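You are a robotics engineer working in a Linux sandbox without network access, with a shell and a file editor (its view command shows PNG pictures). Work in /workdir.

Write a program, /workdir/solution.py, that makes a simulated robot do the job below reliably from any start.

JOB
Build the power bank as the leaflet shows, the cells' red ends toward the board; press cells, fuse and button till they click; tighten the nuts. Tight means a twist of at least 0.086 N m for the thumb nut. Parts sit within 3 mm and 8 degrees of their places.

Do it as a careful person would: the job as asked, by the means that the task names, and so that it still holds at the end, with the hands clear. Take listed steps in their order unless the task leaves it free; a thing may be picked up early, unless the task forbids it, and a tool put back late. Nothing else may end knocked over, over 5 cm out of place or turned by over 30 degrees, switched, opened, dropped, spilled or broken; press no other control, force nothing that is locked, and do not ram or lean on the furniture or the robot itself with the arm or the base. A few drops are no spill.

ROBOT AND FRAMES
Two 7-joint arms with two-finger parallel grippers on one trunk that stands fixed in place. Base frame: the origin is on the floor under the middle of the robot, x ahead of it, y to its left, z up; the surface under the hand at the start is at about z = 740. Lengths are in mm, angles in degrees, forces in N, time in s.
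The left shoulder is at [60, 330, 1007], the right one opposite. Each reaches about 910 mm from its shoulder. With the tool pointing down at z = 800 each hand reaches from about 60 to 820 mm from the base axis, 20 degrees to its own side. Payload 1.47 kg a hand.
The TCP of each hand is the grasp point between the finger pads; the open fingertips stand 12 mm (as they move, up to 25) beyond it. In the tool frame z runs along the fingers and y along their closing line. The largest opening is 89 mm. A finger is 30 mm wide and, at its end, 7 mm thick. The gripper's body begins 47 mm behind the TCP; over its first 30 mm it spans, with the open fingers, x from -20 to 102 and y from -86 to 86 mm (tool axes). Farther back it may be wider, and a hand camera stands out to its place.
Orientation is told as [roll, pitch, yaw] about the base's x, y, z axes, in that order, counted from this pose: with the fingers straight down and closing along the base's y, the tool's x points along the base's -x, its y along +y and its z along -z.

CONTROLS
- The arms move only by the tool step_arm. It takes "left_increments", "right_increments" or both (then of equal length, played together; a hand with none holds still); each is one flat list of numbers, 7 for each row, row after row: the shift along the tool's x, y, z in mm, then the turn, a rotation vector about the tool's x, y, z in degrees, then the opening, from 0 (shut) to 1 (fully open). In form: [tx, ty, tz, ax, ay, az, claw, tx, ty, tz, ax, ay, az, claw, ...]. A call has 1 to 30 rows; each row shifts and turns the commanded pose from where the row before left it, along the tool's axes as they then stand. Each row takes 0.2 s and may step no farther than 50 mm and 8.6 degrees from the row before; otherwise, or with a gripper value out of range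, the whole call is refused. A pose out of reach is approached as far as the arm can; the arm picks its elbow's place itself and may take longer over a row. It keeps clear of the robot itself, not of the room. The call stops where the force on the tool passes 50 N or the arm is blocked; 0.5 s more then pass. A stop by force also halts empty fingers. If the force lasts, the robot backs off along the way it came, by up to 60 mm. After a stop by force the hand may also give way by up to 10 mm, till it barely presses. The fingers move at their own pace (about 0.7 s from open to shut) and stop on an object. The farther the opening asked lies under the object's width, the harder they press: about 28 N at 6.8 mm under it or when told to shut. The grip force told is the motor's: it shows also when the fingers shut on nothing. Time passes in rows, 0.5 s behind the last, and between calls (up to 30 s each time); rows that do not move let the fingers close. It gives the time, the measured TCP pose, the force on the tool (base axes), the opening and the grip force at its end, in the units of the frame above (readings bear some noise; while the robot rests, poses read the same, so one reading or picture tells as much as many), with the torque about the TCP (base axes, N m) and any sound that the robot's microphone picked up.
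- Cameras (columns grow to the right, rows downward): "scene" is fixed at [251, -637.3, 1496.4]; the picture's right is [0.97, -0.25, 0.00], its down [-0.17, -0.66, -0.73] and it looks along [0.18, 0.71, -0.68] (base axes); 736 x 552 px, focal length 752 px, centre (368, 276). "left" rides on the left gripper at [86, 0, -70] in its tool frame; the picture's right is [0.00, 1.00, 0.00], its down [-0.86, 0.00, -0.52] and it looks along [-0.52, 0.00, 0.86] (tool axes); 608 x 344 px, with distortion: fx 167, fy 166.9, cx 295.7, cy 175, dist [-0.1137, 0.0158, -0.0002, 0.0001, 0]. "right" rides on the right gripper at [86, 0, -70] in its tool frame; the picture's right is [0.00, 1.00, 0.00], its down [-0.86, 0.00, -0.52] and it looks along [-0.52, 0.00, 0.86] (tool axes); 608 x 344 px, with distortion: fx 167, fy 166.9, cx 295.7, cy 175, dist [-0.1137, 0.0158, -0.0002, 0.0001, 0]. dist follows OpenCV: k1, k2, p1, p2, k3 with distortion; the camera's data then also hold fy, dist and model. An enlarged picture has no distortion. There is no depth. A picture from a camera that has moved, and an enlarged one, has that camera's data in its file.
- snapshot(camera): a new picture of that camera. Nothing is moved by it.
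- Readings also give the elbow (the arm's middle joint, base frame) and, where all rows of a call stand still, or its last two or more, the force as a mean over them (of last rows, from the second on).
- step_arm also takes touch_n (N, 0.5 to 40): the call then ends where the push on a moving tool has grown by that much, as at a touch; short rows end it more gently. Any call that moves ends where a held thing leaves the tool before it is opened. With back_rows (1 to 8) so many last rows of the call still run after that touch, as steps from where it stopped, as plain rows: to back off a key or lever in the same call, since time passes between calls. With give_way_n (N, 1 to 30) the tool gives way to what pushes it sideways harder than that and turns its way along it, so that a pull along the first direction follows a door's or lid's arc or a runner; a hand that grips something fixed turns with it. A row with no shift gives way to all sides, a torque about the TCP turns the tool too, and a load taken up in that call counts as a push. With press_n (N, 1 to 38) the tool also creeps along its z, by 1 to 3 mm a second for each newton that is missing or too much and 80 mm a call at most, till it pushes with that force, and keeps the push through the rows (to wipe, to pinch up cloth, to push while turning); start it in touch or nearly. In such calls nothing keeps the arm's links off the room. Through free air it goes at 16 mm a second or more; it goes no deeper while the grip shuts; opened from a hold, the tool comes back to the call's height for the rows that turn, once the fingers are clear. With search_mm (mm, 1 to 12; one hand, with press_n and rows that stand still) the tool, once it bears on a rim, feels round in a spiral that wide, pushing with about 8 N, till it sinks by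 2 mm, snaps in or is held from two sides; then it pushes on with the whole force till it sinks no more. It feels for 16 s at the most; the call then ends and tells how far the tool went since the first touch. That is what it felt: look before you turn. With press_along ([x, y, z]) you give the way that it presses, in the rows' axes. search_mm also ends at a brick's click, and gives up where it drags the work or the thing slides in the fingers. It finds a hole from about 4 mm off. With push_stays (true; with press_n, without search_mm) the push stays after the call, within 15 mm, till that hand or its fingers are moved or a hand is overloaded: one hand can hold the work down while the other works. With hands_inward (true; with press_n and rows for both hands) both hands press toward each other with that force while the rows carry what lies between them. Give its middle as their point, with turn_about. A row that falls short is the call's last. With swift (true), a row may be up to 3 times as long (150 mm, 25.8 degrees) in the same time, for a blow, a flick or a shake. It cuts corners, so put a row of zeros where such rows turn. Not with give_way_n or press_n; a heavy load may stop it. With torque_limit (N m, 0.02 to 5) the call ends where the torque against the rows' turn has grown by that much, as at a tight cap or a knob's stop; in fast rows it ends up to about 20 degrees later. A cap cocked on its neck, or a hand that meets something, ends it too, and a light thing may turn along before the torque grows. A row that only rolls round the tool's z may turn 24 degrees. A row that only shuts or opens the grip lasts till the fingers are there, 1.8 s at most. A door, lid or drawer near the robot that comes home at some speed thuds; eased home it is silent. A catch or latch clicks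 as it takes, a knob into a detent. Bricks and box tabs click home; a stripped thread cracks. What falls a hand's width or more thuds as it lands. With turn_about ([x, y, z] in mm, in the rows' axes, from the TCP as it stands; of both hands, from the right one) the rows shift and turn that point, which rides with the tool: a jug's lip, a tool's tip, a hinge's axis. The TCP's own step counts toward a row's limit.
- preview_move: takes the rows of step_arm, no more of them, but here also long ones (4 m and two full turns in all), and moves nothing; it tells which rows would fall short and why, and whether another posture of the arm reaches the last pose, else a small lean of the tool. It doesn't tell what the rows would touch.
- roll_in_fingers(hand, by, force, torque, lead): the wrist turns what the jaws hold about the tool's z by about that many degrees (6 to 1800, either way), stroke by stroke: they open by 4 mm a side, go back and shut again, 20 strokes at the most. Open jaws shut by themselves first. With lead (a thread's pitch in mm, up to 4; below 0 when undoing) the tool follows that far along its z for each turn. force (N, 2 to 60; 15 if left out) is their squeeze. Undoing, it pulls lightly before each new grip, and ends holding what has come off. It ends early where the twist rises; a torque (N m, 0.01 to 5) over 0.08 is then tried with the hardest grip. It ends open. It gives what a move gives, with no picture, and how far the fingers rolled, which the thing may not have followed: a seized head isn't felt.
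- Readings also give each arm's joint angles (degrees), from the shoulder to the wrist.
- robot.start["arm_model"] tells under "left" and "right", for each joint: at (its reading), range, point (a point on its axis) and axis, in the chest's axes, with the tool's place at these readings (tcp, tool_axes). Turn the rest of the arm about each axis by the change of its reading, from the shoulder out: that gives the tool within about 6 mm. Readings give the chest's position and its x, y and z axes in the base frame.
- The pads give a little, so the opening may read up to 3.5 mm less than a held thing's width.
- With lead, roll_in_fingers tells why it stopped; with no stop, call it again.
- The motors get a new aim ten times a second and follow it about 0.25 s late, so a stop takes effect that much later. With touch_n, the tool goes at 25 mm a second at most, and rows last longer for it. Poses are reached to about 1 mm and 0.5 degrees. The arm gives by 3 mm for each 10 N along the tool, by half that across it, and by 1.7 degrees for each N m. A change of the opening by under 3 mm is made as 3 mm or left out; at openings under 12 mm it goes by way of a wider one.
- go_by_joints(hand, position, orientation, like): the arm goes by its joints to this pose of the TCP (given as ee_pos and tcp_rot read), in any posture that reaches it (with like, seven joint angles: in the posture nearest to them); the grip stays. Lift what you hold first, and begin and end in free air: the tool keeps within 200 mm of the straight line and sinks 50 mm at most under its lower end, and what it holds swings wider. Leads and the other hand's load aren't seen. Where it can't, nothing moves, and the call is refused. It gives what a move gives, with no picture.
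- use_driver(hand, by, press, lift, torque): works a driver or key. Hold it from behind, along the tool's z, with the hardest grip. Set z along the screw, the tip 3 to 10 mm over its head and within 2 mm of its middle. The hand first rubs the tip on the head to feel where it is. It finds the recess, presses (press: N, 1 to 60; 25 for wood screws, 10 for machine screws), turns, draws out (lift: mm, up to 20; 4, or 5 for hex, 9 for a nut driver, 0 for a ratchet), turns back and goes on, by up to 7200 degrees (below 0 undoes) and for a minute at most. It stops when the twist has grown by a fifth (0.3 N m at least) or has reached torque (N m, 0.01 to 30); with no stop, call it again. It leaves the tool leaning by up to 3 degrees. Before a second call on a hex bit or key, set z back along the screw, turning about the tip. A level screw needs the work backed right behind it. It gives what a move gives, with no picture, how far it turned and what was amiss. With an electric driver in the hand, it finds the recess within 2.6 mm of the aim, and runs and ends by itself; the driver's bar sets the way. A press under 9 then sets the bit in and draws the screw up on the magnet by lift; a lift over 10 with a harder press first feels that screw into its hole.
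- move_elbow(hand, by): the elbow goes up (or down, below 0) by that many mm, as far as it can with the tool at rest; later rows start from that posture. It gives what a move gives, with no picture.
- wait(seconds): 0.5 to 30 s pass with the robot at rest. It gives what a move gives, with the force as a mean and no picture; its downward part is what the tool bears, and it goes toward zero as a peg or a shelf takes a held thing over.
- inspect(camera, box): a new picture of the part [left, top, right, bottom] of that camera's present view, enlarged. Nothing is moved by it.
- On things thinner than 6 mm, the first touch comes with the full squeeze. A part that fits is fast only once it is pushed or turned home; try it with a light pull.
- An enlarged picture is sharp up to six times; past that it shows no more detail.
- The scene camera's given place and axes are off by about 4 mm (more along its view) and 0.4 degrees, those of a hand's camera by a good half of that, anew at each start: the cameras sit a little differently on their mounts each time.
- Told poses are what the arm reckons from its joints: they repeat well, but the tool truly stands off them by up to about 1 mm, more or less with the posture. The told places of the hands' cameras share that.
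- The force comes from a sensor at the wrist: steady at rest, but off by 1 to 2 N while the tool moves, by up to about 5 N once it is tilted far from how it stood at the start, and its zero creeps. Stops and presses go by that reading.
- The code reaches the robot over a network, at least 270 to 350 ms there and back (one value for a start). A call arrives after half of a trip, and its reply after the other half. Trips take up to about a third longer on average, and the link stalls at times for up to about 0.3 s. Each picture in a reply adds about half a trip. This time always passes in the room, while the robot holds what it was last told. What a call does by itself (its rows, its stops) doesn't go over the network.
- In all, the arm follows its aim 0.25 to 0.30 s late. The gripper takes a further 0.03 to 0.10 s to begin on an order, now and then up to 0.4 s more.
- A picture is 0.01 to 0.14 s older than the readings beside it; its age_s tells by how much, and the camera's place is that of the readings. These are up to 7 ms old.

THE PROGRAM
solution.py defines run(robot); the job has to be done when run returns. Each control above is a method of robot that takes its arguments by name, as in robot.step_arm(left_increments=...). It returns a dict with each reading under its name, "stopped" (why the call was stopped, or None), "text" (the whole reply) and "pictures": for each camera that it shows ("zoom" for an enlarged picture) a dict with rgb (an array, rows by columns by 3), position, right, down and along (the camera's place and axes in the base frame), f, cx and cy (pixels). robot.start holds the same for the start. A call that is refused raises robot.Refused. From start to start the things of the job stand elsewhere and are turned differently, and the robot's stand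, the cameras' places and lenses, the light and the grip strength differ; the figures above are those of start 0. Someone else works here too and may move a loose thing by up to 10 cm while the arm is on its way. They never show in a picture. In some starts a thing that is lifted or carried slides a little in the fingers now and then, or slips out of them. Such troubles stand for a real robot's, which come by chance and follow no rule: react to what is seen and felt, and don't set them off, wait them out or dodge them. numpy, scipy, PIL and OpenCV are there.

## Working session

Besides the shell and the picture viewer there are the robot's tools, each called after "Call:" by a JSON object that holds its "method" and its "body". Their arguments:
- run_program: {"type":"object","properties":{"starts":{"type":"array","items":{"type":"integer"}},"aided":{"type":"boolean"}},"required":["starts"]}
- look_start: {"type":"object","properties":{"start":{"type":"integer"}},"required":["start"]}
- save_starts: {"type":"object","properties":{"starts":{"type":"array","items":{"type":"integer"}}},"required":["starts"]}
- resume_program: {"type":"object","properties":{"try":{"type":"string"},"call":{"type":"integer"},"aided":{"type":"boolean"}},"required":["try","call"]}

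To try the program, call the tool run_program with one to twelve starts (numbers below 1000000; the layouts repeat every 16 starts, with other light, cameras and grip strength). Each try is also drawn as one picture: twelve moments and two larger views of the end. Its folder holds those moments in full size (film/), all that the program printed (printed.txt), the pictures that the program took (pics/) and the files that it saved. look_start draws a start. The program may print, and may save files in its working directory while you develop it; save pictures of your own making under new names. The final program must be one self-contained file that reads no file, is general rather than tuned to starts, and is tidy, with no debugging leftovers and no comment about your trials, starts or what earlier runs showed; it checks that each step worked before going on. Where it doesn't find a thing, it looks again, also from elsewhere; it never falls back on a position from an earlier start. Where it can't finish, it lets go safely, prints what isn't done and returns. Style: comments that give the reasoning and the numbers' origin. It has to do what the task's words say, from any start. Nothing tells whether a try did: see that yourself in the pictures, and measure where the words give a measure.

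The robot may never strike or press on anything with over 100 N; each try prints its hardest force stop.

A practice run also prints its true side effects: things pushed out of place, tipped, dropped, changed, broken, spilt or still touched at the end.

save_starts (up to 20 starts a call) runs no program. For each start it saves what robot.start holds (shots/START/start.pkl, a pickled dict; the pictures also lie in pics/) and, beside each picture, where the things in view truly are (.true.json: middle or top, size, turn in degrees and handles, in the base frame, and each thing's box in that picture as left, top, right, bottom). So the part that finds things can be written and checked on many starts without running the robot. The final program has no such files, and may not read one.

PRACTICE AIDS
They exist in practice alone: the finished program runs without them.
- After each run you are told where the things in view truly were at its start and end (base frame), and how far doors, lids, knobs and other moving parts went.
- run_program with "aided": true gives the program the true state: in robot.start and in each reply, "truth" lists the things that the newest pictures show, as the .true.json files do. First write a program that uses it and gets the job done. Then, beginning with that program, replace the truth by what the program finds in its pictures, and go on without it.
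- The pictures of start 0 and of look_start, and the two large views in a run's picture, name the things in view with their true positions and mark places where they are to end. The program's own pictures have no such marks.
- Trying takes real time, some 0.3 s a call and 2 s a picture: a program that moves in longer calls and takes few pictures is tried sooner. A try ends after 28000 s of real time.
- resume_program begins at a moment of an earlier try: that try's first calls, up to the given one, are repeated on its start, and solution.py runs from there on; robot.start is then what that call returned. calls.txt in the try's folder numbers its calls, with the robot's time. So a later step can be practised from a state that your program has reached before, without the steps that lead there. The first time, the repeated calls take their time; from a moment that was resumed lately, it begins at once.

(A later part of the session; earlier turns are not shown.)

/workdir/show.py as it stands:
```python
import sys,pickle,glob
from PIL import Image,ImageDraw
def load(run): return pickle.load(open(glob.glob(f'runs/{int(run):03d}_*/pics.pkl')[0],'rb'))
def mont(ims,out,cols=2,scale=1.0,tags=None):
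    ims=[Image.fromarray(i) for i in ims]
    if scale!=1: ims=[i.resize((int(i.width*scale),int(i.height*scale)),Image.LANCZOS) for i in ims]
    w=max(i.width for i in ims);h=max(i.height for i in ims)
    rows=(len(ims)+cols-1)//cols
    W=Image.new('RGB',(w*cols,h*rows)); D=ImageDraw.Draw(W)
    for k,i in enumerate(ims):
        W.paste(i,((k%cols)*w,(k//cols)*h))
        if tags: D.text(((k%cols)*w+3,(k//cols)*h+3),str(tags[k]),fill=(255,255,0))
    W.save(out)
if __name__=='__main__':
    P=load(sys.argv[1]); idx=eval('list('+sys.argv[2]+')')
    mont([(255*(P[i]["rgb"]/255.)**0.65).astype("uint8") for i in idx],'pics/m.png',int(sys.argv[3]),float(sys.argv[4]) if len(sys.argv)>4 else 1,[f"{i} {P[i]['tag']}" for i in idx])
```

Call:
{"method": "run_program", "body": {"starts": [1,6,12,15], "aided": true}}

```text
start 1: the program ran to its end; ended at 125 s after 85 calls; force stops 0; side effects: none; picture: runs/010_start1/film.png
truly, at the start (base frame, mm): contact plate middle [428.0, -15.0, 755.0], turned -90.0 degrees; contact plate middle [428.0, -55.0, 755.0], turned -90.0 degrees; contact plate middle [428.0, -95.0, 755.0], turned -90.0 degrees; cell clamp middle [468.0, -260.0, 744.0], turned 123.0 degrees; cell clamp middle [355.0, -194.0, 744.0], turned 7.0 degrees; circuit board middle [747.0, -258.0, 750.0], turned 26.0 degrees; clear cover middle [673.0, -95.0, 756.0], turned -90.0 degrees; blue cell middle [693.0, 91.0, 749.0], turned 99.0 degrees; blue cell middle [490.0, -55.0, 749.0], turned 80.0 degrees; blue cell middle [530.0, 53.0, 751.0], turned -154.0 degrees; blue cell middle [384.0, 110.0, 749.0], turned -78.0 degrees; orange fuse middle [630.0, -92.0, 743.0], turned 87.0 degrees; red button cap middle [550.0, -305.0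, 746.0], turned -113.0 degrees; thumb nut middle [649.0, -225.0, 745.0], turned 90.0 degrees; thumb nut middle [620.0, -340.0, 745.0], turned -78.0 degrees; thumb nut middle [355.0, 0.0, 745.0], turned -25.0 degrees
truly, at the end (base frame, mm): contact plate middle [428.0, -15.0, 755.0], turned -90.0 degrees; contact plate middle [428.0, -55.0, 755.0], turned -90.0 degrees; contact plate middle [428.0, -95.0, 755.0], turned -90.0 degrees; cell clamp middle [468.0, -260.0, 744.0], turned 123.0 degrees; cell clamp middle [355.0, -194.0, 744.0], turned 7.0 degrees; circuit board middle [747.0, -258.0, 750.0], turned 26.0 degrees; clear cover middle [673.0, -95.0, 756.0], turned -90.0 degrees; blue cell middle [693.0, 91.0, 749.0], turned 99.0 degrees; blue cell middle [490.0, -55.0, 749.0], turned 80.0 degrees; blue cell middle [530.0, 53.0, 751.0], turned -154.0 degrees; blue cell middle [384.0, 110.0, 749.0], turned -78.0 degrees; orange fuse middle [630.0, -92.0, 743.0], turned 87.0 degrees; red button cap middle [550.0, -305.0, 746.0], turned -113.0 degrees; thumb nut middle [649.0, -225.0, 745.0], turned 90.0 degrees; thumb nut middle [620.0, -340.0, 745.0], turned -78.0 degrees; thumb nut middle [355.0, 0.0, 745.0], turned -25.0 degrees

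start 6: the program ran to its end; ended at 113 s after 85 calls; force stops 0; side effects: none; picture: runs/010_start6/film.png
truly, at the start (base frame, mm): contact plate middle [428.0, 85.0, 755.0], turned -90.0 degrees; contact plate middle [428.0, 45.0, 755.0], turned -90.0 degrees; contact plate middle [428.0, 5.0, 755.0], turned -90.0 degrees; cell clamp middle [488.0, 122.0, 744.0], turned -116.0 degrees; cell clamp middle [460.0, -66.0, 744.0], turned -110.0 degrees; circuit board middle [487.0, -201.0, 750.0], turned -157.0 degrees; clear cover middle [673.0, 5.0, 756.0], turned -90.0 degrees; blue cell middle [368.0, 137.0, 749.0], turned 86.0 degrees; blue cell middle [488.0, 20.0, 749.0], turned 60.0 degrees; blue cell middle [720.0, 165.0, 749.0], turned 19.0 degrees; blue cell middle [692.0, 222.0, 749.0], turned -156.0 degrees; orange fuse middle [736.0, -58.0, 743.0], turned 154.0 degrees; red button cap middle [696.0, -142.0, 746.0], turned 16.0 degrees; thumb nut middle [663.0, -198.0, 745.0], turned 171.0 degrees; thumb nut middle [555.0, -176.0, 745.0], turned -76.0 degrees; thumb nut middle [619.0, 120.0, 745.0], turned 19.0 degrees
truly, at the end (base frame, mm): contact plate middle [428.0, 85.0, 755.0], turned -90.0 degrees; contact plate middle [428.0, 45.0, 755.0], turned -90.0 degrees; contact plate middle [428.0, 5.0, 755.0], turned -90.0 degrees; cell clamp middle [488.0, 122.0, 744.0], turned -116.0 degrees; cell clamp middle [460.0, -66.0, 744.0], turned -110.0 degrees; circuit board middle [487.0, -201.0, 750.0], turned -157.0 degrees; clear cover middle [673.0, 5.0, 756.0], turned -90.0 degrees; blue cell middle [368.0, 137.0, 749.0], turned 86.0 degrees; blue cell middle [488.0, 20.0, 749.0], turned 60.0 degrees; blue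 cell middle [720.0, 165.0, 749.0], turned 19.0 degrees; blue cell middle [692.0, 222.0, 749.0], turned -156.0 degrees; thumb nut middle [663.0, -198.0, 745.0], turned 171.0 degrees; thumb nut middle [555.0, -176.0, 745.0], turned -76.0 degrees; thumb nut middle [619.0, 120.0, 745.0], turned 19.0 degrees; thumb nut middle [380.0, -52.0, 745.0], turned -3.0 degrees; cup stand middle [423.0, -388.0, 746.0], turned -90.0 degrees

start 12: the program ran to its end; ended at 114 s after 85 calls; force stops 0; side effects: none; picture: runs/010_start12/film.png
truly, at the start (base frame, mm): contact plate middle [278.0, 85.0, 755.0], turned -90.0 degrees; contact plate middle [278.0, 45.0, 755.0], turned -90.0 degrees; contact plate middle [278.0, 5.0, 755.0], turned -90.0 degrees; cell clamp middle [598.0, 10.0, 744.0], turned -127.0 degrees; cell clamp middle [379.0, -205.0, 744.0], turned 156.0 degrees; circuit board middle [311.0, -84.0, 750.0], turned -124.0 degrees; clear cover middle [523.0, 5.0, 756.0], turned -90.0 degrees; blue cell middle [582.0, 122.0, 749.0], turned -85.0 degrees; blue cell middle [335.0, -172.0, 749.0], turned -89.0 degrees; blue cell middle [303.0, 145.0, 752.0], turned -82.0 degrees; blue cell middle [242.0, 224.0, 749.0], turned -68.0 degrees; orange fuse middle [452.0, -226.0, 743.0], turned -113.0 degrees; red button cap middle [617.0, -44.0, 746.0], turned 179.0 degrees; thumb nut middle [214.0, -37.0, 745.0], turned 122.0 degrees; thumb nut middle [242.0, 159.0, 745.0], turned -151.0 degrees; thumb nut middle [237.0, -169.0, 745.0], turned 164.0 degrees
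truly, at the end (base frame, mm): contact plate middle [278.0, 85.0, 755.0], turned -90.0 degrees; contact plate middle [278.0, 45.0, 755.0], turned -90.0 degrees; contact plate middle [278.0, 5.0, 755.0], turned -90.0 degrees; cell clamp middle [598.0, 10.0, 744.0], turned -127.0 degrees; cell clamp middle [379.0, -205.0, 744.0], turned 156.0 degrees; circuit board middle [311.0, -84.0, 750.0], turned -124.0 degrees; clear cover middle [523.0, 5.0, 756.0], turned -90.0 degrees; blue cell middle [582.0, 122.0, 749.0], turned -85.0 degrees; blue cell middle [335.0, -172.0, 749.0], turned -89.0 degrees; blue cell middle [303.0, 145.0, 752.0], turned -82.0 degrees; blue cell middle [242.0, 224.0, 749.0], turned -68.0 degrees; orange fuse middle [452.0, -226.0, 743.0], turned -113.0 degrees; red button cap middle [617.0, -44.0, 746.0], turned 179.0 degrees; thumb nut middle [214.0, -37.0, 745.0], turned 122.0 degrees; thumb nut middle [242.0, 159.0, 745.0], turned -151.0 degrees; thumb nut middle [237.0, -169.0, 745.0], turned 164.0 degrees

start 15: the program ran to its end; ended at 115 s after 85 calls; force stops 0; side effects: none; picture: runs/010_start15/film.png
truly, at the start (base frame, mm): contact plate middle [278.0, 185.0, 755.0], turned -90.0 degrees; contact plate middle [278.0, 145.0, 755.0], turned -90.0 degrees; contact plate middle [278.0, 105.0, 755.0], turned -90.0 degrees; cell clamp middle [406.0, -83.0, 744.0], turned -111.0 degrees; cell clamp middle [242.0, -119.0, 744.0], turned -70.0 degrees; circuit board middle [596.0, 44.0, 750.0], turned 21.0 degrees; clear cover middle [523.0, 105.0, 756.0], turned -90.0 degrees; blue cell middle [228.0, 125.0, 749.0], turned -89.0 degrees; blue cell middle [235.0, 277.0, 749.0], turned 53.0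 degrees; blue cell middle [459.0, 283.0, 754.0], turned -93.0 degrees; blue cell middle [529.0, 284.0, 749.0], turned 39.0 degrees; orange fuse middle [335.0, -133.0, 743.0], turned -154.0 degrees; red button cap middle [353.0, 12.0, 746.0], turned -26.0 degrees; thumb nut middle [238.0, 22.0, 745.0], turned 31.0 degrees; thumb nut middle [355.0, 94.0, 745.0], turned -93.0 degrees; thumb nut middle [609.0, -63.0, 745.0], turned -70.0 degrees
truly, at the end (base frame, mm): contact plate middle [278.0, 185.0, 755.0], turned -90.0 degrees; contact plate middle [278.0, 145.0, 755.0], turned -90.0 degrees; contact plate middle [278.0, 105.0, 755.0], turned -90.0 degrees; cell clamp middle [406.0, -83.0, 744.0], turned -111.0 degrees; cell clamp middle [242.0, -119.0, 744.0], turned -70.0 degrees; circuit board middle [596.0, 44.0, 750.0], turned 21.0 degrees; clear cover middle [523.0, 105.0, 756.0], turned -90.0 degrees; blue cell middle [228.0, 125.0, 749.0], turned -89.0 degrees; blue cell middle [235.0, 277.0, 749.0], turned 53.0 degrees; blue cell middle [459.0, 283.0, 754.0], turned -93.0 degrees; blue cell middle [529.0, 284.0, 749.0], turned 39.0 degrees; orange fuse middle [335.0, -133.0, 743.0], turned -154.0 degrees; red button cap middle [353.0, 12.0, 746.0], turned -26.0 degrees; thumb nut middle [238.0, 22.0, 745.0], turned 31.0 degrees; thumb nut middle [355.0, 94.0, 745.0], turned -93.0 degrees; thumb nut middle [609.0, -63.0, 745.0], turned -70.0 degrees
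```

```bash
cd /workdir; ls -ld --time-style=full-iso runs/01*/log.txt runs/01*/solution.py; python3 - <<'E'
from show import *
ims=[]
for r in (10,11,12,13): ims+=[p['rgb'] for p in load(r)[:4]]
mont(ims,'pics/m.png',4,0.8)
E
```

```text
-rw-r--r-- 1 agent agent 6965 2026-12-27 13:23:20.797791931 +0000 runs/010_start1/log.txt
-rw-r--r-- 1 agent agent 6218 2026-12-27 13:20:56.136413178 +0000 runs/010_start1/solution.py
-rw-r--r-- 1 agent agent 6970 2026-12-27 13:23:16.621791972 +0000 runs/010_start12/log.txt
-rw-r--r-- 1 agent agent 6218 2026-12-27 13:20:56.377959281 +0000 runs/010_start12/solution.py
-rw-r--r-- 1 agent agent 7303 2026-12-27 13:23:09.797792038 +0000 runs/010_start15/log.txt
-rw-r--r-- 1 agent agent 6218 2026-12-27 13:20:55.323193763 +0000 runs/010_start15/solution.py
-rw-r--r-- 1 agent agent 7074 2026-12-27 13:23:10.985792027 +0000 runs/010_start6/log.txt
-rw-r--r-- 1 agent agent 6218 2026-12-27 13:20:55.297597471 +0000 runs/010_start6/solution.pyTraceback (most recent call last):
  File "<stdin>", line 3, in <module>
  File "/workdir/show.py", line 3, in load
    def load(run): return pickle.load(open(glob.glob(f'runs/{int(run):03d}_*/pics.pkl')[0],'rb'))
                                           ~~~~~~~~~~~~~~~~~~~~~~~~~~~~~~~~~~~~~~~~~~~~^^^
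IndexError: list index out of range
```

View /workdir/pics/m.png

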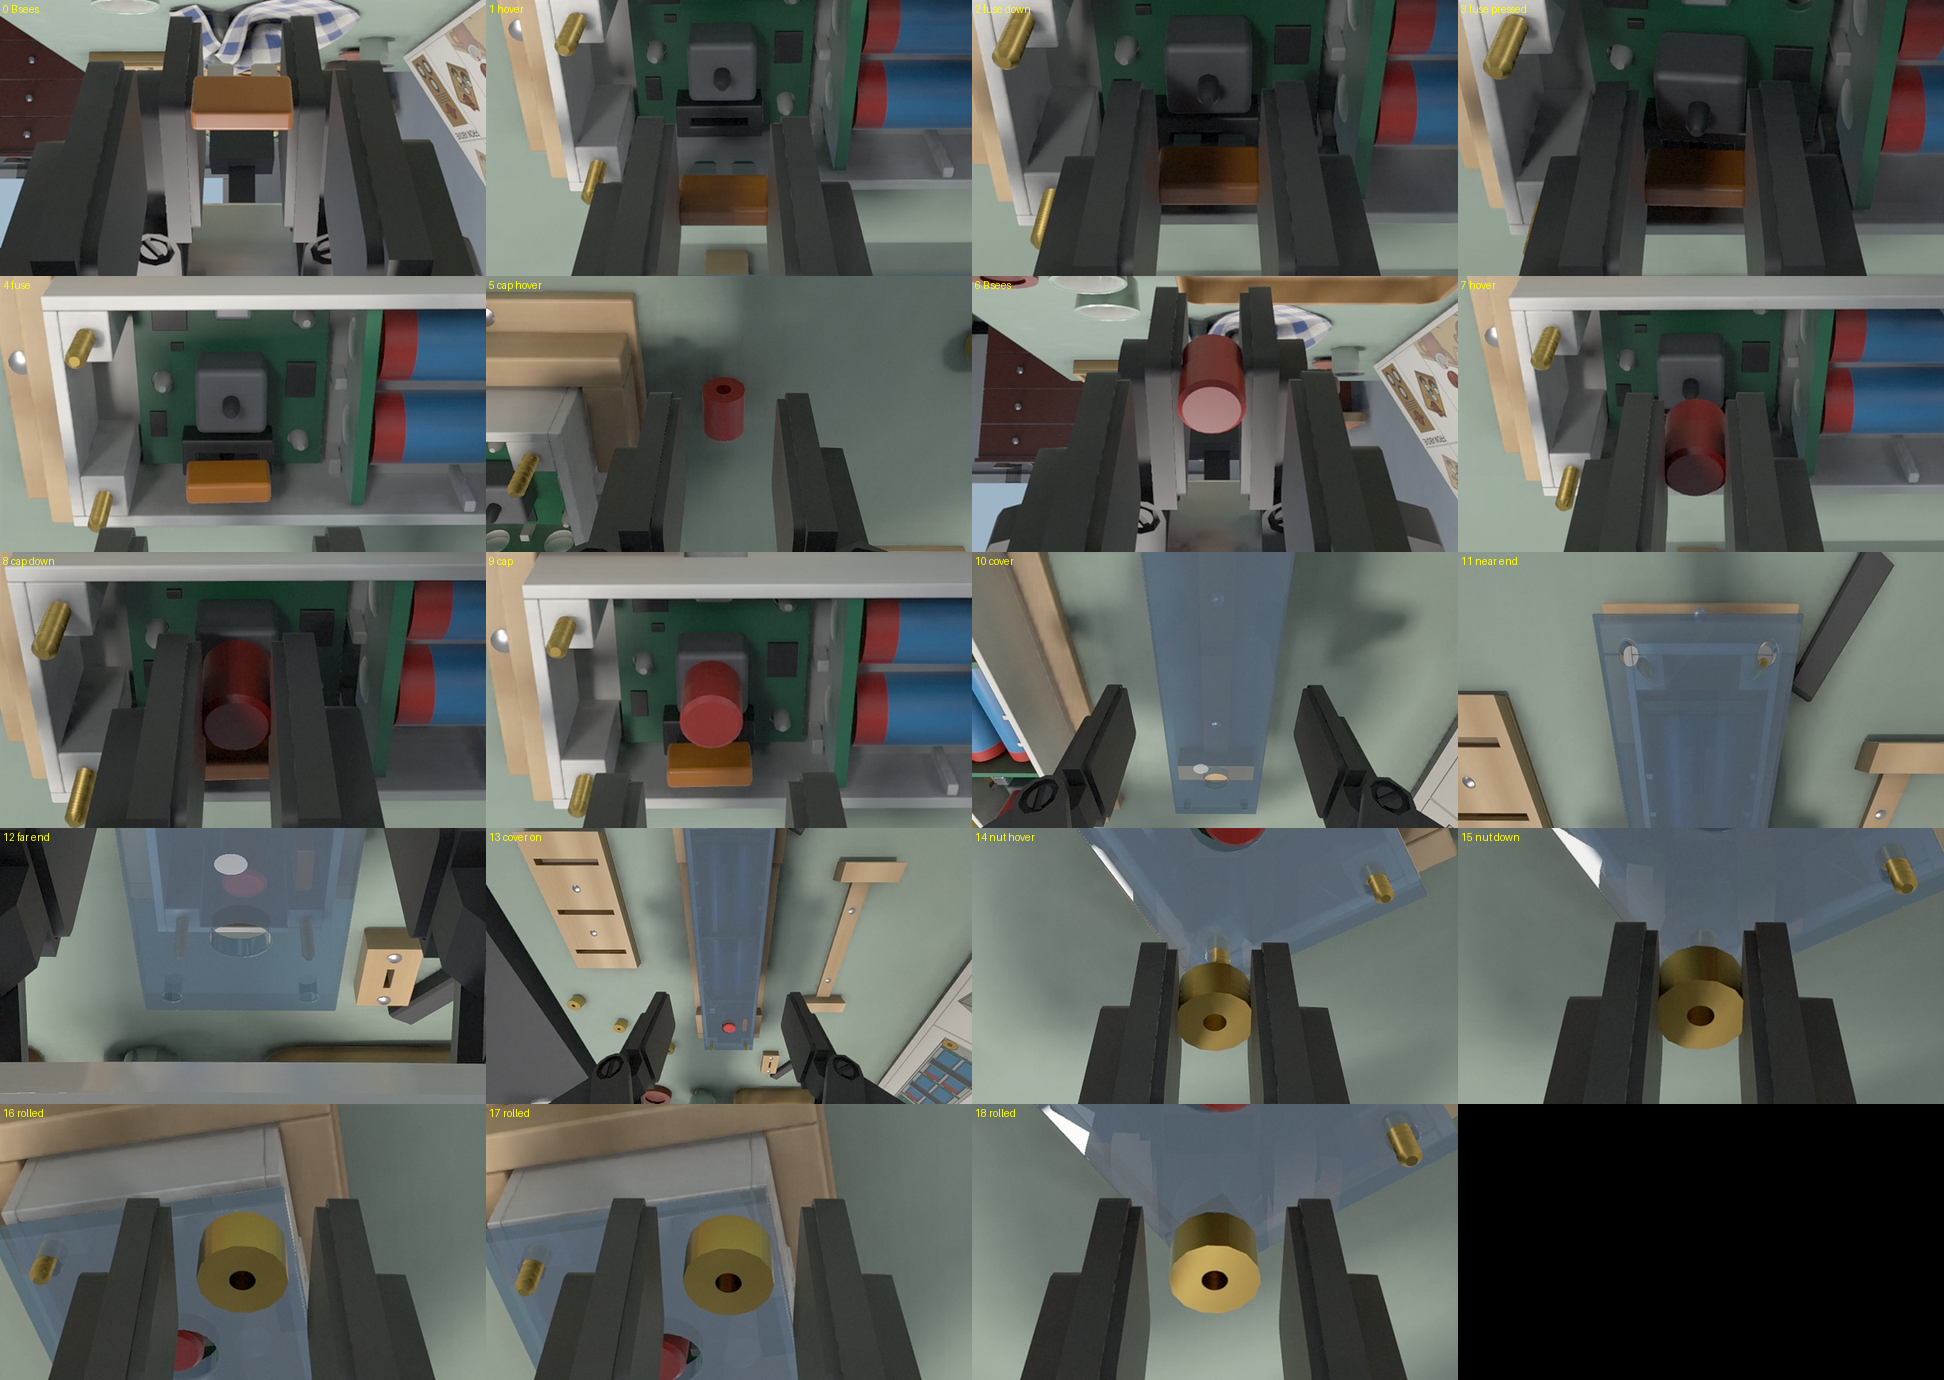

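```bash
cd /workdir && ls && ls runs exp && cat exp/base.py && cat show.py geo.py
```

```text
exp
geo.py
he0.npy
mont.py
pics
runs
shots
show.py
solution.py
start0
t1.py
t2.py
exp:
base.py
e1.py
e2.py
e3.py
e4.py
e5.py
e6.py
e7.py

runs:
002_start1
003_start0
004_start0
005_start0
006_start0
007_start0
008_start0
009_start0
010_start1
010_start12
010_start15
010_start6
import numpy as np, pickle, time
from scipy.spatial.transform import Rotation as Rot
R0=np.diag([-1.,1,-1])
def rpy(r,p,y): return Rot.from_euler('xyz',[r,p,y],degrees=True).as_matrix()@R0
CAMP=np.array([86.,0,-70]); 
def cam_axes():
    a=np.radians(31.2); return np.array([[0,1,0],[-np.cos(a),0,-np.sin(a)],[-np.sin(a),0,np.cos(a)]])
class B:
    def __init__(s,robot):
        s.r=robot; s.last=robot.start; s.claw={h:min(1,robot.start[h+'_gripper_width']/88.7) for h in('left','right')}; s.pics=[]; s.cmd={h:s.pose(h) for h in('left','right')}; s.log=open('log.txt','w')
    def say(s,*a): print(*a,file=s.log,flush=True)
    def pose(s,h): return np.array(s.last[h+'_ee_pos'],float), rpy(*s.last[h+'_tcp_rot'])
    def upd(s,r,h=None,tag=''):
        s.last={**s.last,**r}
        if h:
            extra=[l for l in r['text'].split('\n') if not l.startswith(('left_','right_','time','chest','left j','right j'))]
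            s.say(f"t{r['time']}",tag,r[h+'_ee_pos'],r[h+'_tcp_rot'],'F',r[h+'_force'],'w',r[h+'_gripper_width'],r[h+'_grip_force'],' | '.join(e.replace('the force on the tool changed by as much as was asked; the commanded pose now lies on the row\'s line, as far along as the tool got','TOUCH') for e in extra if not e.startswith('stops so'))[:500])
        return r
    def rows(s,h,p,R,step=40,turn=8,hold=0):
        p0,Ra=s.cmd[h]
        rv=Rot.from_matrix(Ra.T@R).as_rotvec(degrees=True)
        n=max(1,int(np.ceil(max(np.linalg.norm(p-p0)/step,np.linalg.norm(rv)/turn))))
        out=[];Rc=Ra
        for i in range(n):
            out+=list(Rc.T@(p-p0)/n)+list(rv/n)+[s.claw[h]]
            Rc=Rc@Rot.from_rotvec(rv/n,degrees=True).as_matrix()
        out+=([0]*6+[s.claw[h]])*hold
        return [float(v) for v in out]
    def go(s,h,p,R=None,w=None,step=45,turn=8.4,hold=0,tag='go',**kw):
        if R is None: R=s.cmd[h][1]
        if w is not None: s.claw[h]=min(1,w/88.7)
        p=np.array(p,float); p0=s.cmd[h][0]
        rows=s.rows(h,p,R,step,turn,hold)
        while rows:
            r=s.upd(s.r.step_arm(**{h+'_increments':rows[:210]},**kw),h,tag); rows=rows[210:]
            if r['stopped']: break
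        m=s.pose(h)
        if r['stopped'] and 'touch_n' in kw:
            d=(p-p0)/np.linalg.norm(p-p0); s.cmd[h]=(p0+d*(d@(m[0]-p0)),R)
        elif r['stopped'] or 'press_n' in kw or np.linalg.norm(m[0]-p)>2.5: s.cmd[h]=m
        else: s.cmd[h]=(p,R)
        return r
    def z(s,h,z,**kw): return s.go(h,[*s.cmd[h][0][:2],z],**kw)
    def grip(s,h,w,**kw): return s.go(h,s.cmd[h][0],w=w,tag='grip',**kw)
    def zoom(s,cam,box,tag=''):
        r=s.r.inspect(camera=cam,box=[float(b) for b in box]); p=dict(r['pictures']['zoom']); p['tag']=tag; p['cam']=cam
        p['state']={k:v for k,v in s.last.items() if k not in('pictures','text','truth','arm_model')}
        s.pics.append(p); s.save(); return p
    def save(s): pickle.dump(s.pics,open('pics.pkl','wb'))
def box_for(b,h,P,half):
    p,R=b.pose(h); q=cam_axes()@(R.T@(np.array(P,float)-p)-CAMP)
    x,y=q[0]/q[2],q[1]/q[2]; r2=x*x+y*y; k=1-0.1137*r2+0.0158*r2*r2
    u,v=295.7+167*x*k,175+166.9*y*k; hv=max(half*167/q[2],20); hu=hv*608/344
    return [max(0,u-hu),max(0,v-hv),min(608,u+hu),min(344,v+hv)]
def look(b,h,P,half,tag=''): return b.zoom(h,box_for(b,h,P,half),tag)
def look_tip(b,h,half=35,tag='',dz=10):
    p,R=b.pose(h); return look(b,h,p+R[:,2]*(25+dz),half,tag)
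def yaw_of(R): return np.degrees(np.arctan2(-R[1,0],-R[0,0]))
def travel(b,h,x,y,z,yaw,w=None):
    "vertical tool; turn the way that joint 7 allows"
    sg=1 if h=='right' else -1; sh=np.array([60,-330*sg]); p,R=b.cmd[h]
    hd=lambda q:np.degrees(np.arctan2(q[1]-sh[1],q[0]-sh[0]))
    j=b.last[h+'_joint angles'][6]; d=(yaw-yaw_of(R)+180)%360-180
    d=min((d-360,d,d+360),key=lambda d:abs(j+sg*(hd([x,y])-hd(p)-d)))
    if w is not None: b.claw[h]=min(1,w/88.7)
    n=int(np.ceil(abs(d)/23.9)); turn=[0,0,0,0,0,-d/max(n,1),b.claw[h]]*n
    R2=Rot.from_euler('z',d,degrees=True).as_matrix()@R
    if abs(j-sg*d)<170:
        b.cmd[h]=(p,R2); rows=turn+b.rows(h,np.array([x,y,z],float),rpy(0,0,yaw),45)
    else: rows=b.rows(h,np.array([x,y,z],float),R,45)+turn
    b.upd(b.r.step_arm(**{h+'_increments':[float(v) for v in rows]}),h,'travel'); b.cmd[h]=(np.array([x,y,z],float),rpy(0,0,yaw)); b.say('   joints',b.last[h+'_joint angles'],b.last[h+'_elbow'])
def frame(x,z):
    x=np.array(x,float);z=np.array(z,float);x/=np.linalg.norm(x);z/=np.linalg.norm(z); return np.stack([x,np.cross(z,x),z],1)
import sys,pickle,glob
from PIL import Image,ImageDraw
def load(run): return pickle.load(open(glob.glob(f'runs/{int(run):03d}_*/pics.pkl')[0],'rb'))
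def mont(ims,out,cols=2,scale=1.0,tags=None):
    ims=[Image.fromarray(i) for i in ims]
    if scale!=1: ims=[i.resize((int(i.width*scale),int(i.height*scale)),Image.LANCZOS) for i in ims]
    w=max(i.width for i in ims);h=max(i.height for i in ims)
    rows=(len(ims)+cols-1)//cols
    W=Image.new('RGB',(w*cols,h*rows)); D=ImageDraw.Draw(W)
    for k,i in enumerate(ims):
        W.paste(i,((k%cols)*w,(k//cols)*h))
        if tags: D.text(((k%cols)*w+3,(k//cols)*h+3),str(tags[k]),fill=(255,255,0))
    W.save(out)
if __name__=='__main__':
    P=load(sys.argv[1]); idx=eval('list('+sys.argv[2]+')')
    mont([(255*(P[i]["rgb"]/255.)**0.65).astype("uint8") for i in idx],'pics/m.png',int(sys.argv[3]),float(sys.argv[4]) if len(sys.argv)>4 else 1,[f"{i} {P[i]['tag']}" for i in idx])
import numpy as np,cv2,pickle,glob
from scipy.spatial.transform import Rotation as Rot
from scipy.optimize import least_squares
from show import load,mont
def camRT(p,he=None):
    A=np.array([p['right'],p['down'],p['along']],float); U,_,V=np.linalg.svd(A); A=U@V; c=np.array(p['position'],float)
    if he is not None:
        c=c+A.T@he[:3]; A=Rot.from_rotvec(he[3:6],degrees=True).as_matrix()@A
    return A,c
def proj(p,X,he=None):
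    A,c=camRT(p,he); q=(np.asarray(X,float)-c)@A.T
    f=p['f']*(1+(he[6] if he is not None and len(he)>6 else 0))
    return np.stack([p['cx']+f*q[...,0]/q[...,2]-.5,p['cy']+f*q[...,1]/q[...,2]-.5],-1)
def back(p,uv,z,he=None):
    A,c=camRT(p,he); uv=np.asarray(uv,float)+.5
    d=np.stack([(uv[...,0]-p['cx'])/p['f'],(uv[...,1]-p['cy'])/p['f'],np.ones(uv.shape[:-1])],-1)@A
    return c+d*((z-c[2])/d[...,2])[...,None]
def rect(p,x0,x1,y0,y1,z,res,he=None):
    "columns = y, rows = x"
    xs=np.arange(x0,x1,res);ys=np.arange(y0,y1,res)
    X=np.stack(np.broadcast_arrays(xs[:,None],ys[None,:],z),-1)
    uv=proj(p,X,he).astype(np.float32)
    return cv2.remap(p['rgb'],uv[...,0],uv[...,1],cv2.INTER_CUBIC)
def tri(obs,he=None):
    M=np.zeros((3,3));b=np.zeros(3);L=[]
    for p,uv in obs:
        A,c=camRT(p,he); d=np.array([(uv[0]+.5-p['cx'])/p['f'],(uv[1]+.5-p['cy'])/p['f'],1])@A; d/=np.linalg.norm(d)
        Q=np.eye(3)-np.outer(d,d); M+=Q;b+=Q@c;L.append((Q,c))
    X=np.linalg.solve(M,b); return X,max(np.linalg.norm(Q@(X-c)) for Q,c in L)
```

```bash
cd /workdir && cat exp/e7.py && cat exp/e6.py && ls runs/010_start1 && cat shots/0/pics/*scene*.true.json | head -c 3000
```

```text
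import json
def both(b,T):
    rows={h:b.rows(h,np.array(p,float),R,45,8.4) for h,(p,R) in T.items()}
    n=max(len(r) for r in rows.values())+7
    for h in rows: rows[h]+=([0.]*6+[b.claw[h]])*((n-len(rows[h]))//7); b.cmd[h]=(np.array(T[h][0],float),T[h][1])
    b.upd(b.r.step_arm(**{h+'_increments':r for h,r in rows.items()}),'left','both'); b.say(b.last['right_ee_pos'],b.last['left_joint angles'],b.last['right_joint angles'])
def run(robot):
    b=B(robot); truth={(t['name'],tuple(t['centre'])):t for t in robot.start['truth']}
    json.dump(list(truth.values()),open('truth.json','w'))
    cov=[t for t in truth.values() if t['name']=='clear cover'][0]['centre']; CX,CY=cov[0]-115.5,cov[1]
    for x in (400,630):
        both(b,{'left':([x,170,1030],rpy(0,0,0)),'right':([x,-170,1030],rpy(0,0,0))})
        for h in ('left','right'): b.zoom(h,[161,18,431,171],'survey')
    park={'left':[330,420,1000],'right':[330,-420,1000]}
    travel(b,'left',*park['left'],120)
    for h,yaws in (('right',(-20,-110,-200,-280)),('left',(20,110,200,280))):
        for yaw,z in zip(yaws,(830,900,830,900)):
            d=np.array([np.cos(np.radians(yaw)),np.sin(np.radians(yaw))])*(0 if z<850 else -20)
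            travel(b,h,CX+d[0],CY+d[1],z+10,yaw); b.z(h,z,hold=1); look(b,h,[CX,CY,760],60,'cal')
        b.zoom(h,[200,170,392,280],'fingers')
        for t in truth.values():
            x,y,z=t['centre']
            if t['name'] in('contact plate','clear cover') or (y>CY+40)!=(h=='left'): continue
            b.z(h,860); travel(b,h,x,y,850,(-90 if h=='right' else 90) if x>CX+130 else (-120 if h=='right' else 120)); b.z(h,830); look(b,h,[x,y,z],45,t['name'])
        b.z(h,900); travel(b,h,*park[h],-120 if h=='right' else 120)
def handover(b,A,Bh,top_in_A,depth,xoff,w):
    sg=1 if A=='right' else -1
    RA=frame([0,-sg,-1],[0,sg,-1]); RB=frame([0,sg,-1],[0,-sg,-1]); H=np.array([450,0,900.])
    b.go(A,H-RA@top_in_A,RA,hold=2); b.say('   joints',b.last[A+'_joint angles'],b.last[A+'_elbow'])
    pB=H-RB@np.array([xoff,0,25-depth])
    b.go(Bh,pB-RB[:,2]*50,RB,w=w+12); b.go(Bh,pB-RB[:,2]*15,hold=2); b.say('   joints',b.last[Bh+'_joint angles'],b.last[Bh+'_elbow'])
    look(b,Bh,H,25,'B sees')
    b.go(Bh,pB,step=3,touch_n=3)
    b.grip(Bh,0)
    b.grip(A,w+12); b.go(A,b.cmd[A][0]-RA[:,2]*60)
def run(robot):
    b=B(robot); h='right'; CX,CY=408.07,56.0
    b.z(h,860)
    for cx,cy in ((-11.1,-10.95),(-11.1,58.8)):
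        travel(b,h,CX+cx,CY+cy,830,-90,w=0); b.z(h,800,hold=2); b.z(h,790,step=3,touch_n=3)
        for f in (15,22,30): b.go(h,b.cmd[h][0],hold=2,press_n=f,tag=f'press{f}')
        b.z(h,840)
    travel(b,h,450,-100,860,-90)
    b.go('left',[350,300,950],rpy(0,0,90))
    a=np.radians(-41); ex=np.array([np.cos(a),np.sin(a)]); ey=np.array([-ex[1],ex[0]])
    top=np.array([492.6,-107])-0.4*ex-9*ey; g=top+21*ey
    travel(b,h,*g,830,49+180,w=27); b.z(h,780,hold=1); b.z(h,765.7,step=3,touch_n=3); b.grip(h,0); b.z(h,860)
    travel(b,h,450,-100,900,90)
    travel(b,'left',450,200,950,-90)
    handover(b,'right','left',np.array([-21,0,23.2]),5,-9,19)
    b.go('right',[400,-300,950],rpy(0,0,90))
    b.go('left',[400,50,900],rpy(0,0,-90)); travel(b,'left',CX+8,CY-75.5,850,0);b.z('left',818,hold=2); look_tip(b,'left',30,'hover',15)

    h='left'; b.go(h,[CX+8,CY-75.5,810],hold=1)
    b.z(h,740+31+25,step=2,touch_n=3); look_tip(b,h,25,'fuse down',5)
    for f in (6,10,15,22): b.go(h,b.cmd[h][0],hold=2,press_n=f,tag=f'press{f}')
    look_tip(b,h,25,'fuse pressed',5)
    b.grip(h,26); b.z(h,860); look(b,h,[CX,CY-74,770],30,'fuse'); travel(b,h,400,300,950,-90)
    h='right'; ey=np.array([-0.743,-0.669]); c=np.array([344.5,64])+0.8*ey
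    travel(b,h,*(c+9*ey),850,222,w=22); b.z(h,785); b.z(h,768,step=3,touch_n=3); b.grip(h,0); b.z(h,830)
    travel(b,h,340,-30,830,90); b.z(h,780); b.z(h,766,step=3,touch_n=2); b.grip(h,22); b.z(h,800)
    # cap centre is 9 toward the camera (-y); its top is at +y
    b.go(h,[340,-30-9+8.2-23.5,800],hold=1); look_tip(b,h,35,'cap hover'); b.z(h,766.5,step=4,touch_n=3); b.grip(h,0); b.z(h,860)
    travel(b,h,450,-100,900,90); travel(b,'left',450,200,950,-90)
    handover(b,'right','left',np.array([-23.5,0,20]),7,0,13)
    b.go('right',[400,-300,950],rpy(0,0,90))
    h='left'; b.go(h,[400,50,900],rpy(0,0,-90)); travel(b,h,CX,CY-74.5,850,0);b.z(h,818,hold=2); look_tip(b,h,30,'hover',15)
    b.z(h,740+38+25,step=2,touch_n=3); look_tip(b,h,25,'cap down',5)
    for f in (6,10,15,22): b.go(h,b.cmd[h][0],hold=2,press_n=f,tag=f'press{f}')
    b.grip(h,22); b.z(h,860); look(b,h,[CX,CY-74,770],30,'cap'); travel(b,h,400,300,950,-90)
    h='right'
    travel(b,h,522.5,55,850,-90,w=72); b.z(h,790,hold=1); look_tip(b,h,60,'cover'); b.z(h,753+21,step=4,touch_n=3); b.grip(h,0); b.z(h,850)
    travel(b,h,CX-0.5,CY-0.5,850,-90); b.z(h,815,hold=1); look(b,h,[CX,CY+104,790],35,'near end'); look(b,h,[CX,CY-104,790],35,'far end')
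    b.z(h,776+21,step=2,touch_n=4); b.grip(h,70); b.z(h,850); look(b,h,[CX,CY,780],100,'cover on')
    for (x,y),(sx,sy) in (((319.5,-108),(-19.6,-103.8)),):
        travel(b,h,x,y,850,-120,w=28); b.z(h,785); b.z(h,743+25,step=4,touch_n=3); b.grip(h,0); b.z(h,850)
        travel(b,h,CX+sx-.5,CY+sy-.5,850,-120); b.z(h,822,hold=2); look_tip(b,h,30,'nut hover',10)
        b.z(h,785+25,step=2,touch_n=3); look_tip(b,h,25,'nut down',5)
        for k in range(4):
            r=b.upd(robot.roll_in_fingers(hand=h,by=1800,lead=0.7,torque=0.12),h,'roll'); b.say({k:v for k,v in r.items() if not k.startswith(('left','right','text','chest'))}); look_tip(b,h,25,'rolled',5)
            if 'twist' in r['text'] or 'tight' in r['text']: break
        b.cmd[h]=b.pose(h); b.z(h,860)
calls.txt
film
film.png
log.txt
pics
pics.pkl
printed.txt
solution.py
truth.json
{"time_s": 0.0, "things": [{"name": "contact plate", "centre": [278.0, 135.0, 755.0], "size": [3.0, 49.0, 24.0], "yaw": -90.0, "tilt": 0, "foot_top_z": [743.0, 767.0], "box": [231, 283, 267, 299]}, {"name": "contact plate", "centre": [278.0, 95.0, 755.0], "size": [3.0, 49.0, 24.0], "yaw": -90.0, "tilt": 0, "foot_top_z": [743.0, 767.0], "box": [234, 303, 272, 319]}, {"name": "contact plate", "centre": [278.0, 55.0, 755.0], "size": [3.0, 49.0, 24.0], "yaw": -90.0, "tilt": 0, "foot_top_z": [743.0, 767.0], "box": [238, 323, 276, 340]}, {"name": "cell clamp", "centre": [468.0, 178.0, 744.0], "size": [14.0, 49.0, 8.0], "yaw": 154.0, "tilt": 0, "foot_top_z": [740.0, 747.0], "box": [365, 244, 380, 269]}, {"name": "cell clamp", "centre": [498.0, -167.0, 744.0], "size": [14.0, 49.0, 8.0], "yaw": 146.0, "tilt": 0, "foot_top_z": [740.0, 747.0], "box": [460, 422, 482, 460]}, {"name": "circuit board", "centre": [386.0, -135.0, 750.0], "size": [45.0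, 47.0, 20.0], "yaw": -142.0, "tilt": 0, "foot_top_z": [740.0, 759.0], "box": [345, 417, 400, 464]}, {"name": "clear cover", "centre": [523.0, 55.0, 756.0], "size": [224.0, 56.0, 5.0], "yaw": -90.0, "tilt": 0, "foot_top_z": [754.0, 759.0], "box": [392, 245, 481, 366]}, {"name": "blue cell", "centre": [610.0, 182.0, 749.0], "size": [65.0, 18.0, 18.0], "yaw": -16.0, "tilt": 0, "foot_top_z": [740.0, 758.0], "box": [440, 230, 484, 243]}, {"name": "blue cell", "centre": [385.0, 272.0, 754.0], "size": [65.0, 18.0, 18.0], "yaw": 108.0, "tilt": 3, "foot_top_z": [745.0, 764.0], "box": [291, 206, 321, 238]}, {"name": "blue cell", "centre": [224.0, 212.0, 749.0], "size": [65.0, 18.0, 18.0], "yaw": 52.0, "tilt": 0, "foot_top_z": [740.0, 758.0], "box": [189, 249, 223, 285]}, {"name": "blue cell", "centre": [308.0, 184.0, 749.0], "size": [65.0, 18.0, 18.0], "yaw": -11.0, "tilt": 0, "foot_top_z": [740.0, 758.0], "box": [243, 262, 289, 276]}, {"name": "orange fuse", "centre": [493.0, -107.0, 743.0], "size": [19.0, 5.0, 17.0], "yaw": -41.0, "tilt": 90, "foot_top_z": [740.0, 745.0], "box": [441, 395, 458, 411]}, {"name": "red button cap", "centre": [345.0, 64.0, 747.0], "size": [13.0, 13.0, 16.0], "yaw": 132.0, "tilt": 90, "foot_top_z": [738.0, 755.0], "box": [299, 317, 314, 331]}, {"name": "thumb nut", "centre": [320.0, -108.0, 745.0], "size": [16.0, 16.0, 11.0], "yaw": 75.0, "tilt": 0, "foot_top_z": [740.0, 751.0], "box": [307, 423, 320, 438]}, {"name": "thumb nut", "centre": [264.0, -138.0, 745.0], "size": [16.0, 16.0, 11.0], "yaw": -120.0, "tilt": 0, "foot_top_z": [740.0, 751.0], "box": [263, 453, 278, 470]}, {"name": "thumb nut", "centre": [262.0, -61.0, 745.0], "size": [16.0, 16.0, 11.0], "yaw": -178.0, "tilt": 0, "foot_top_z": [740.0, 751.0], "box": [252, 401, 266, 416]}]}
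```

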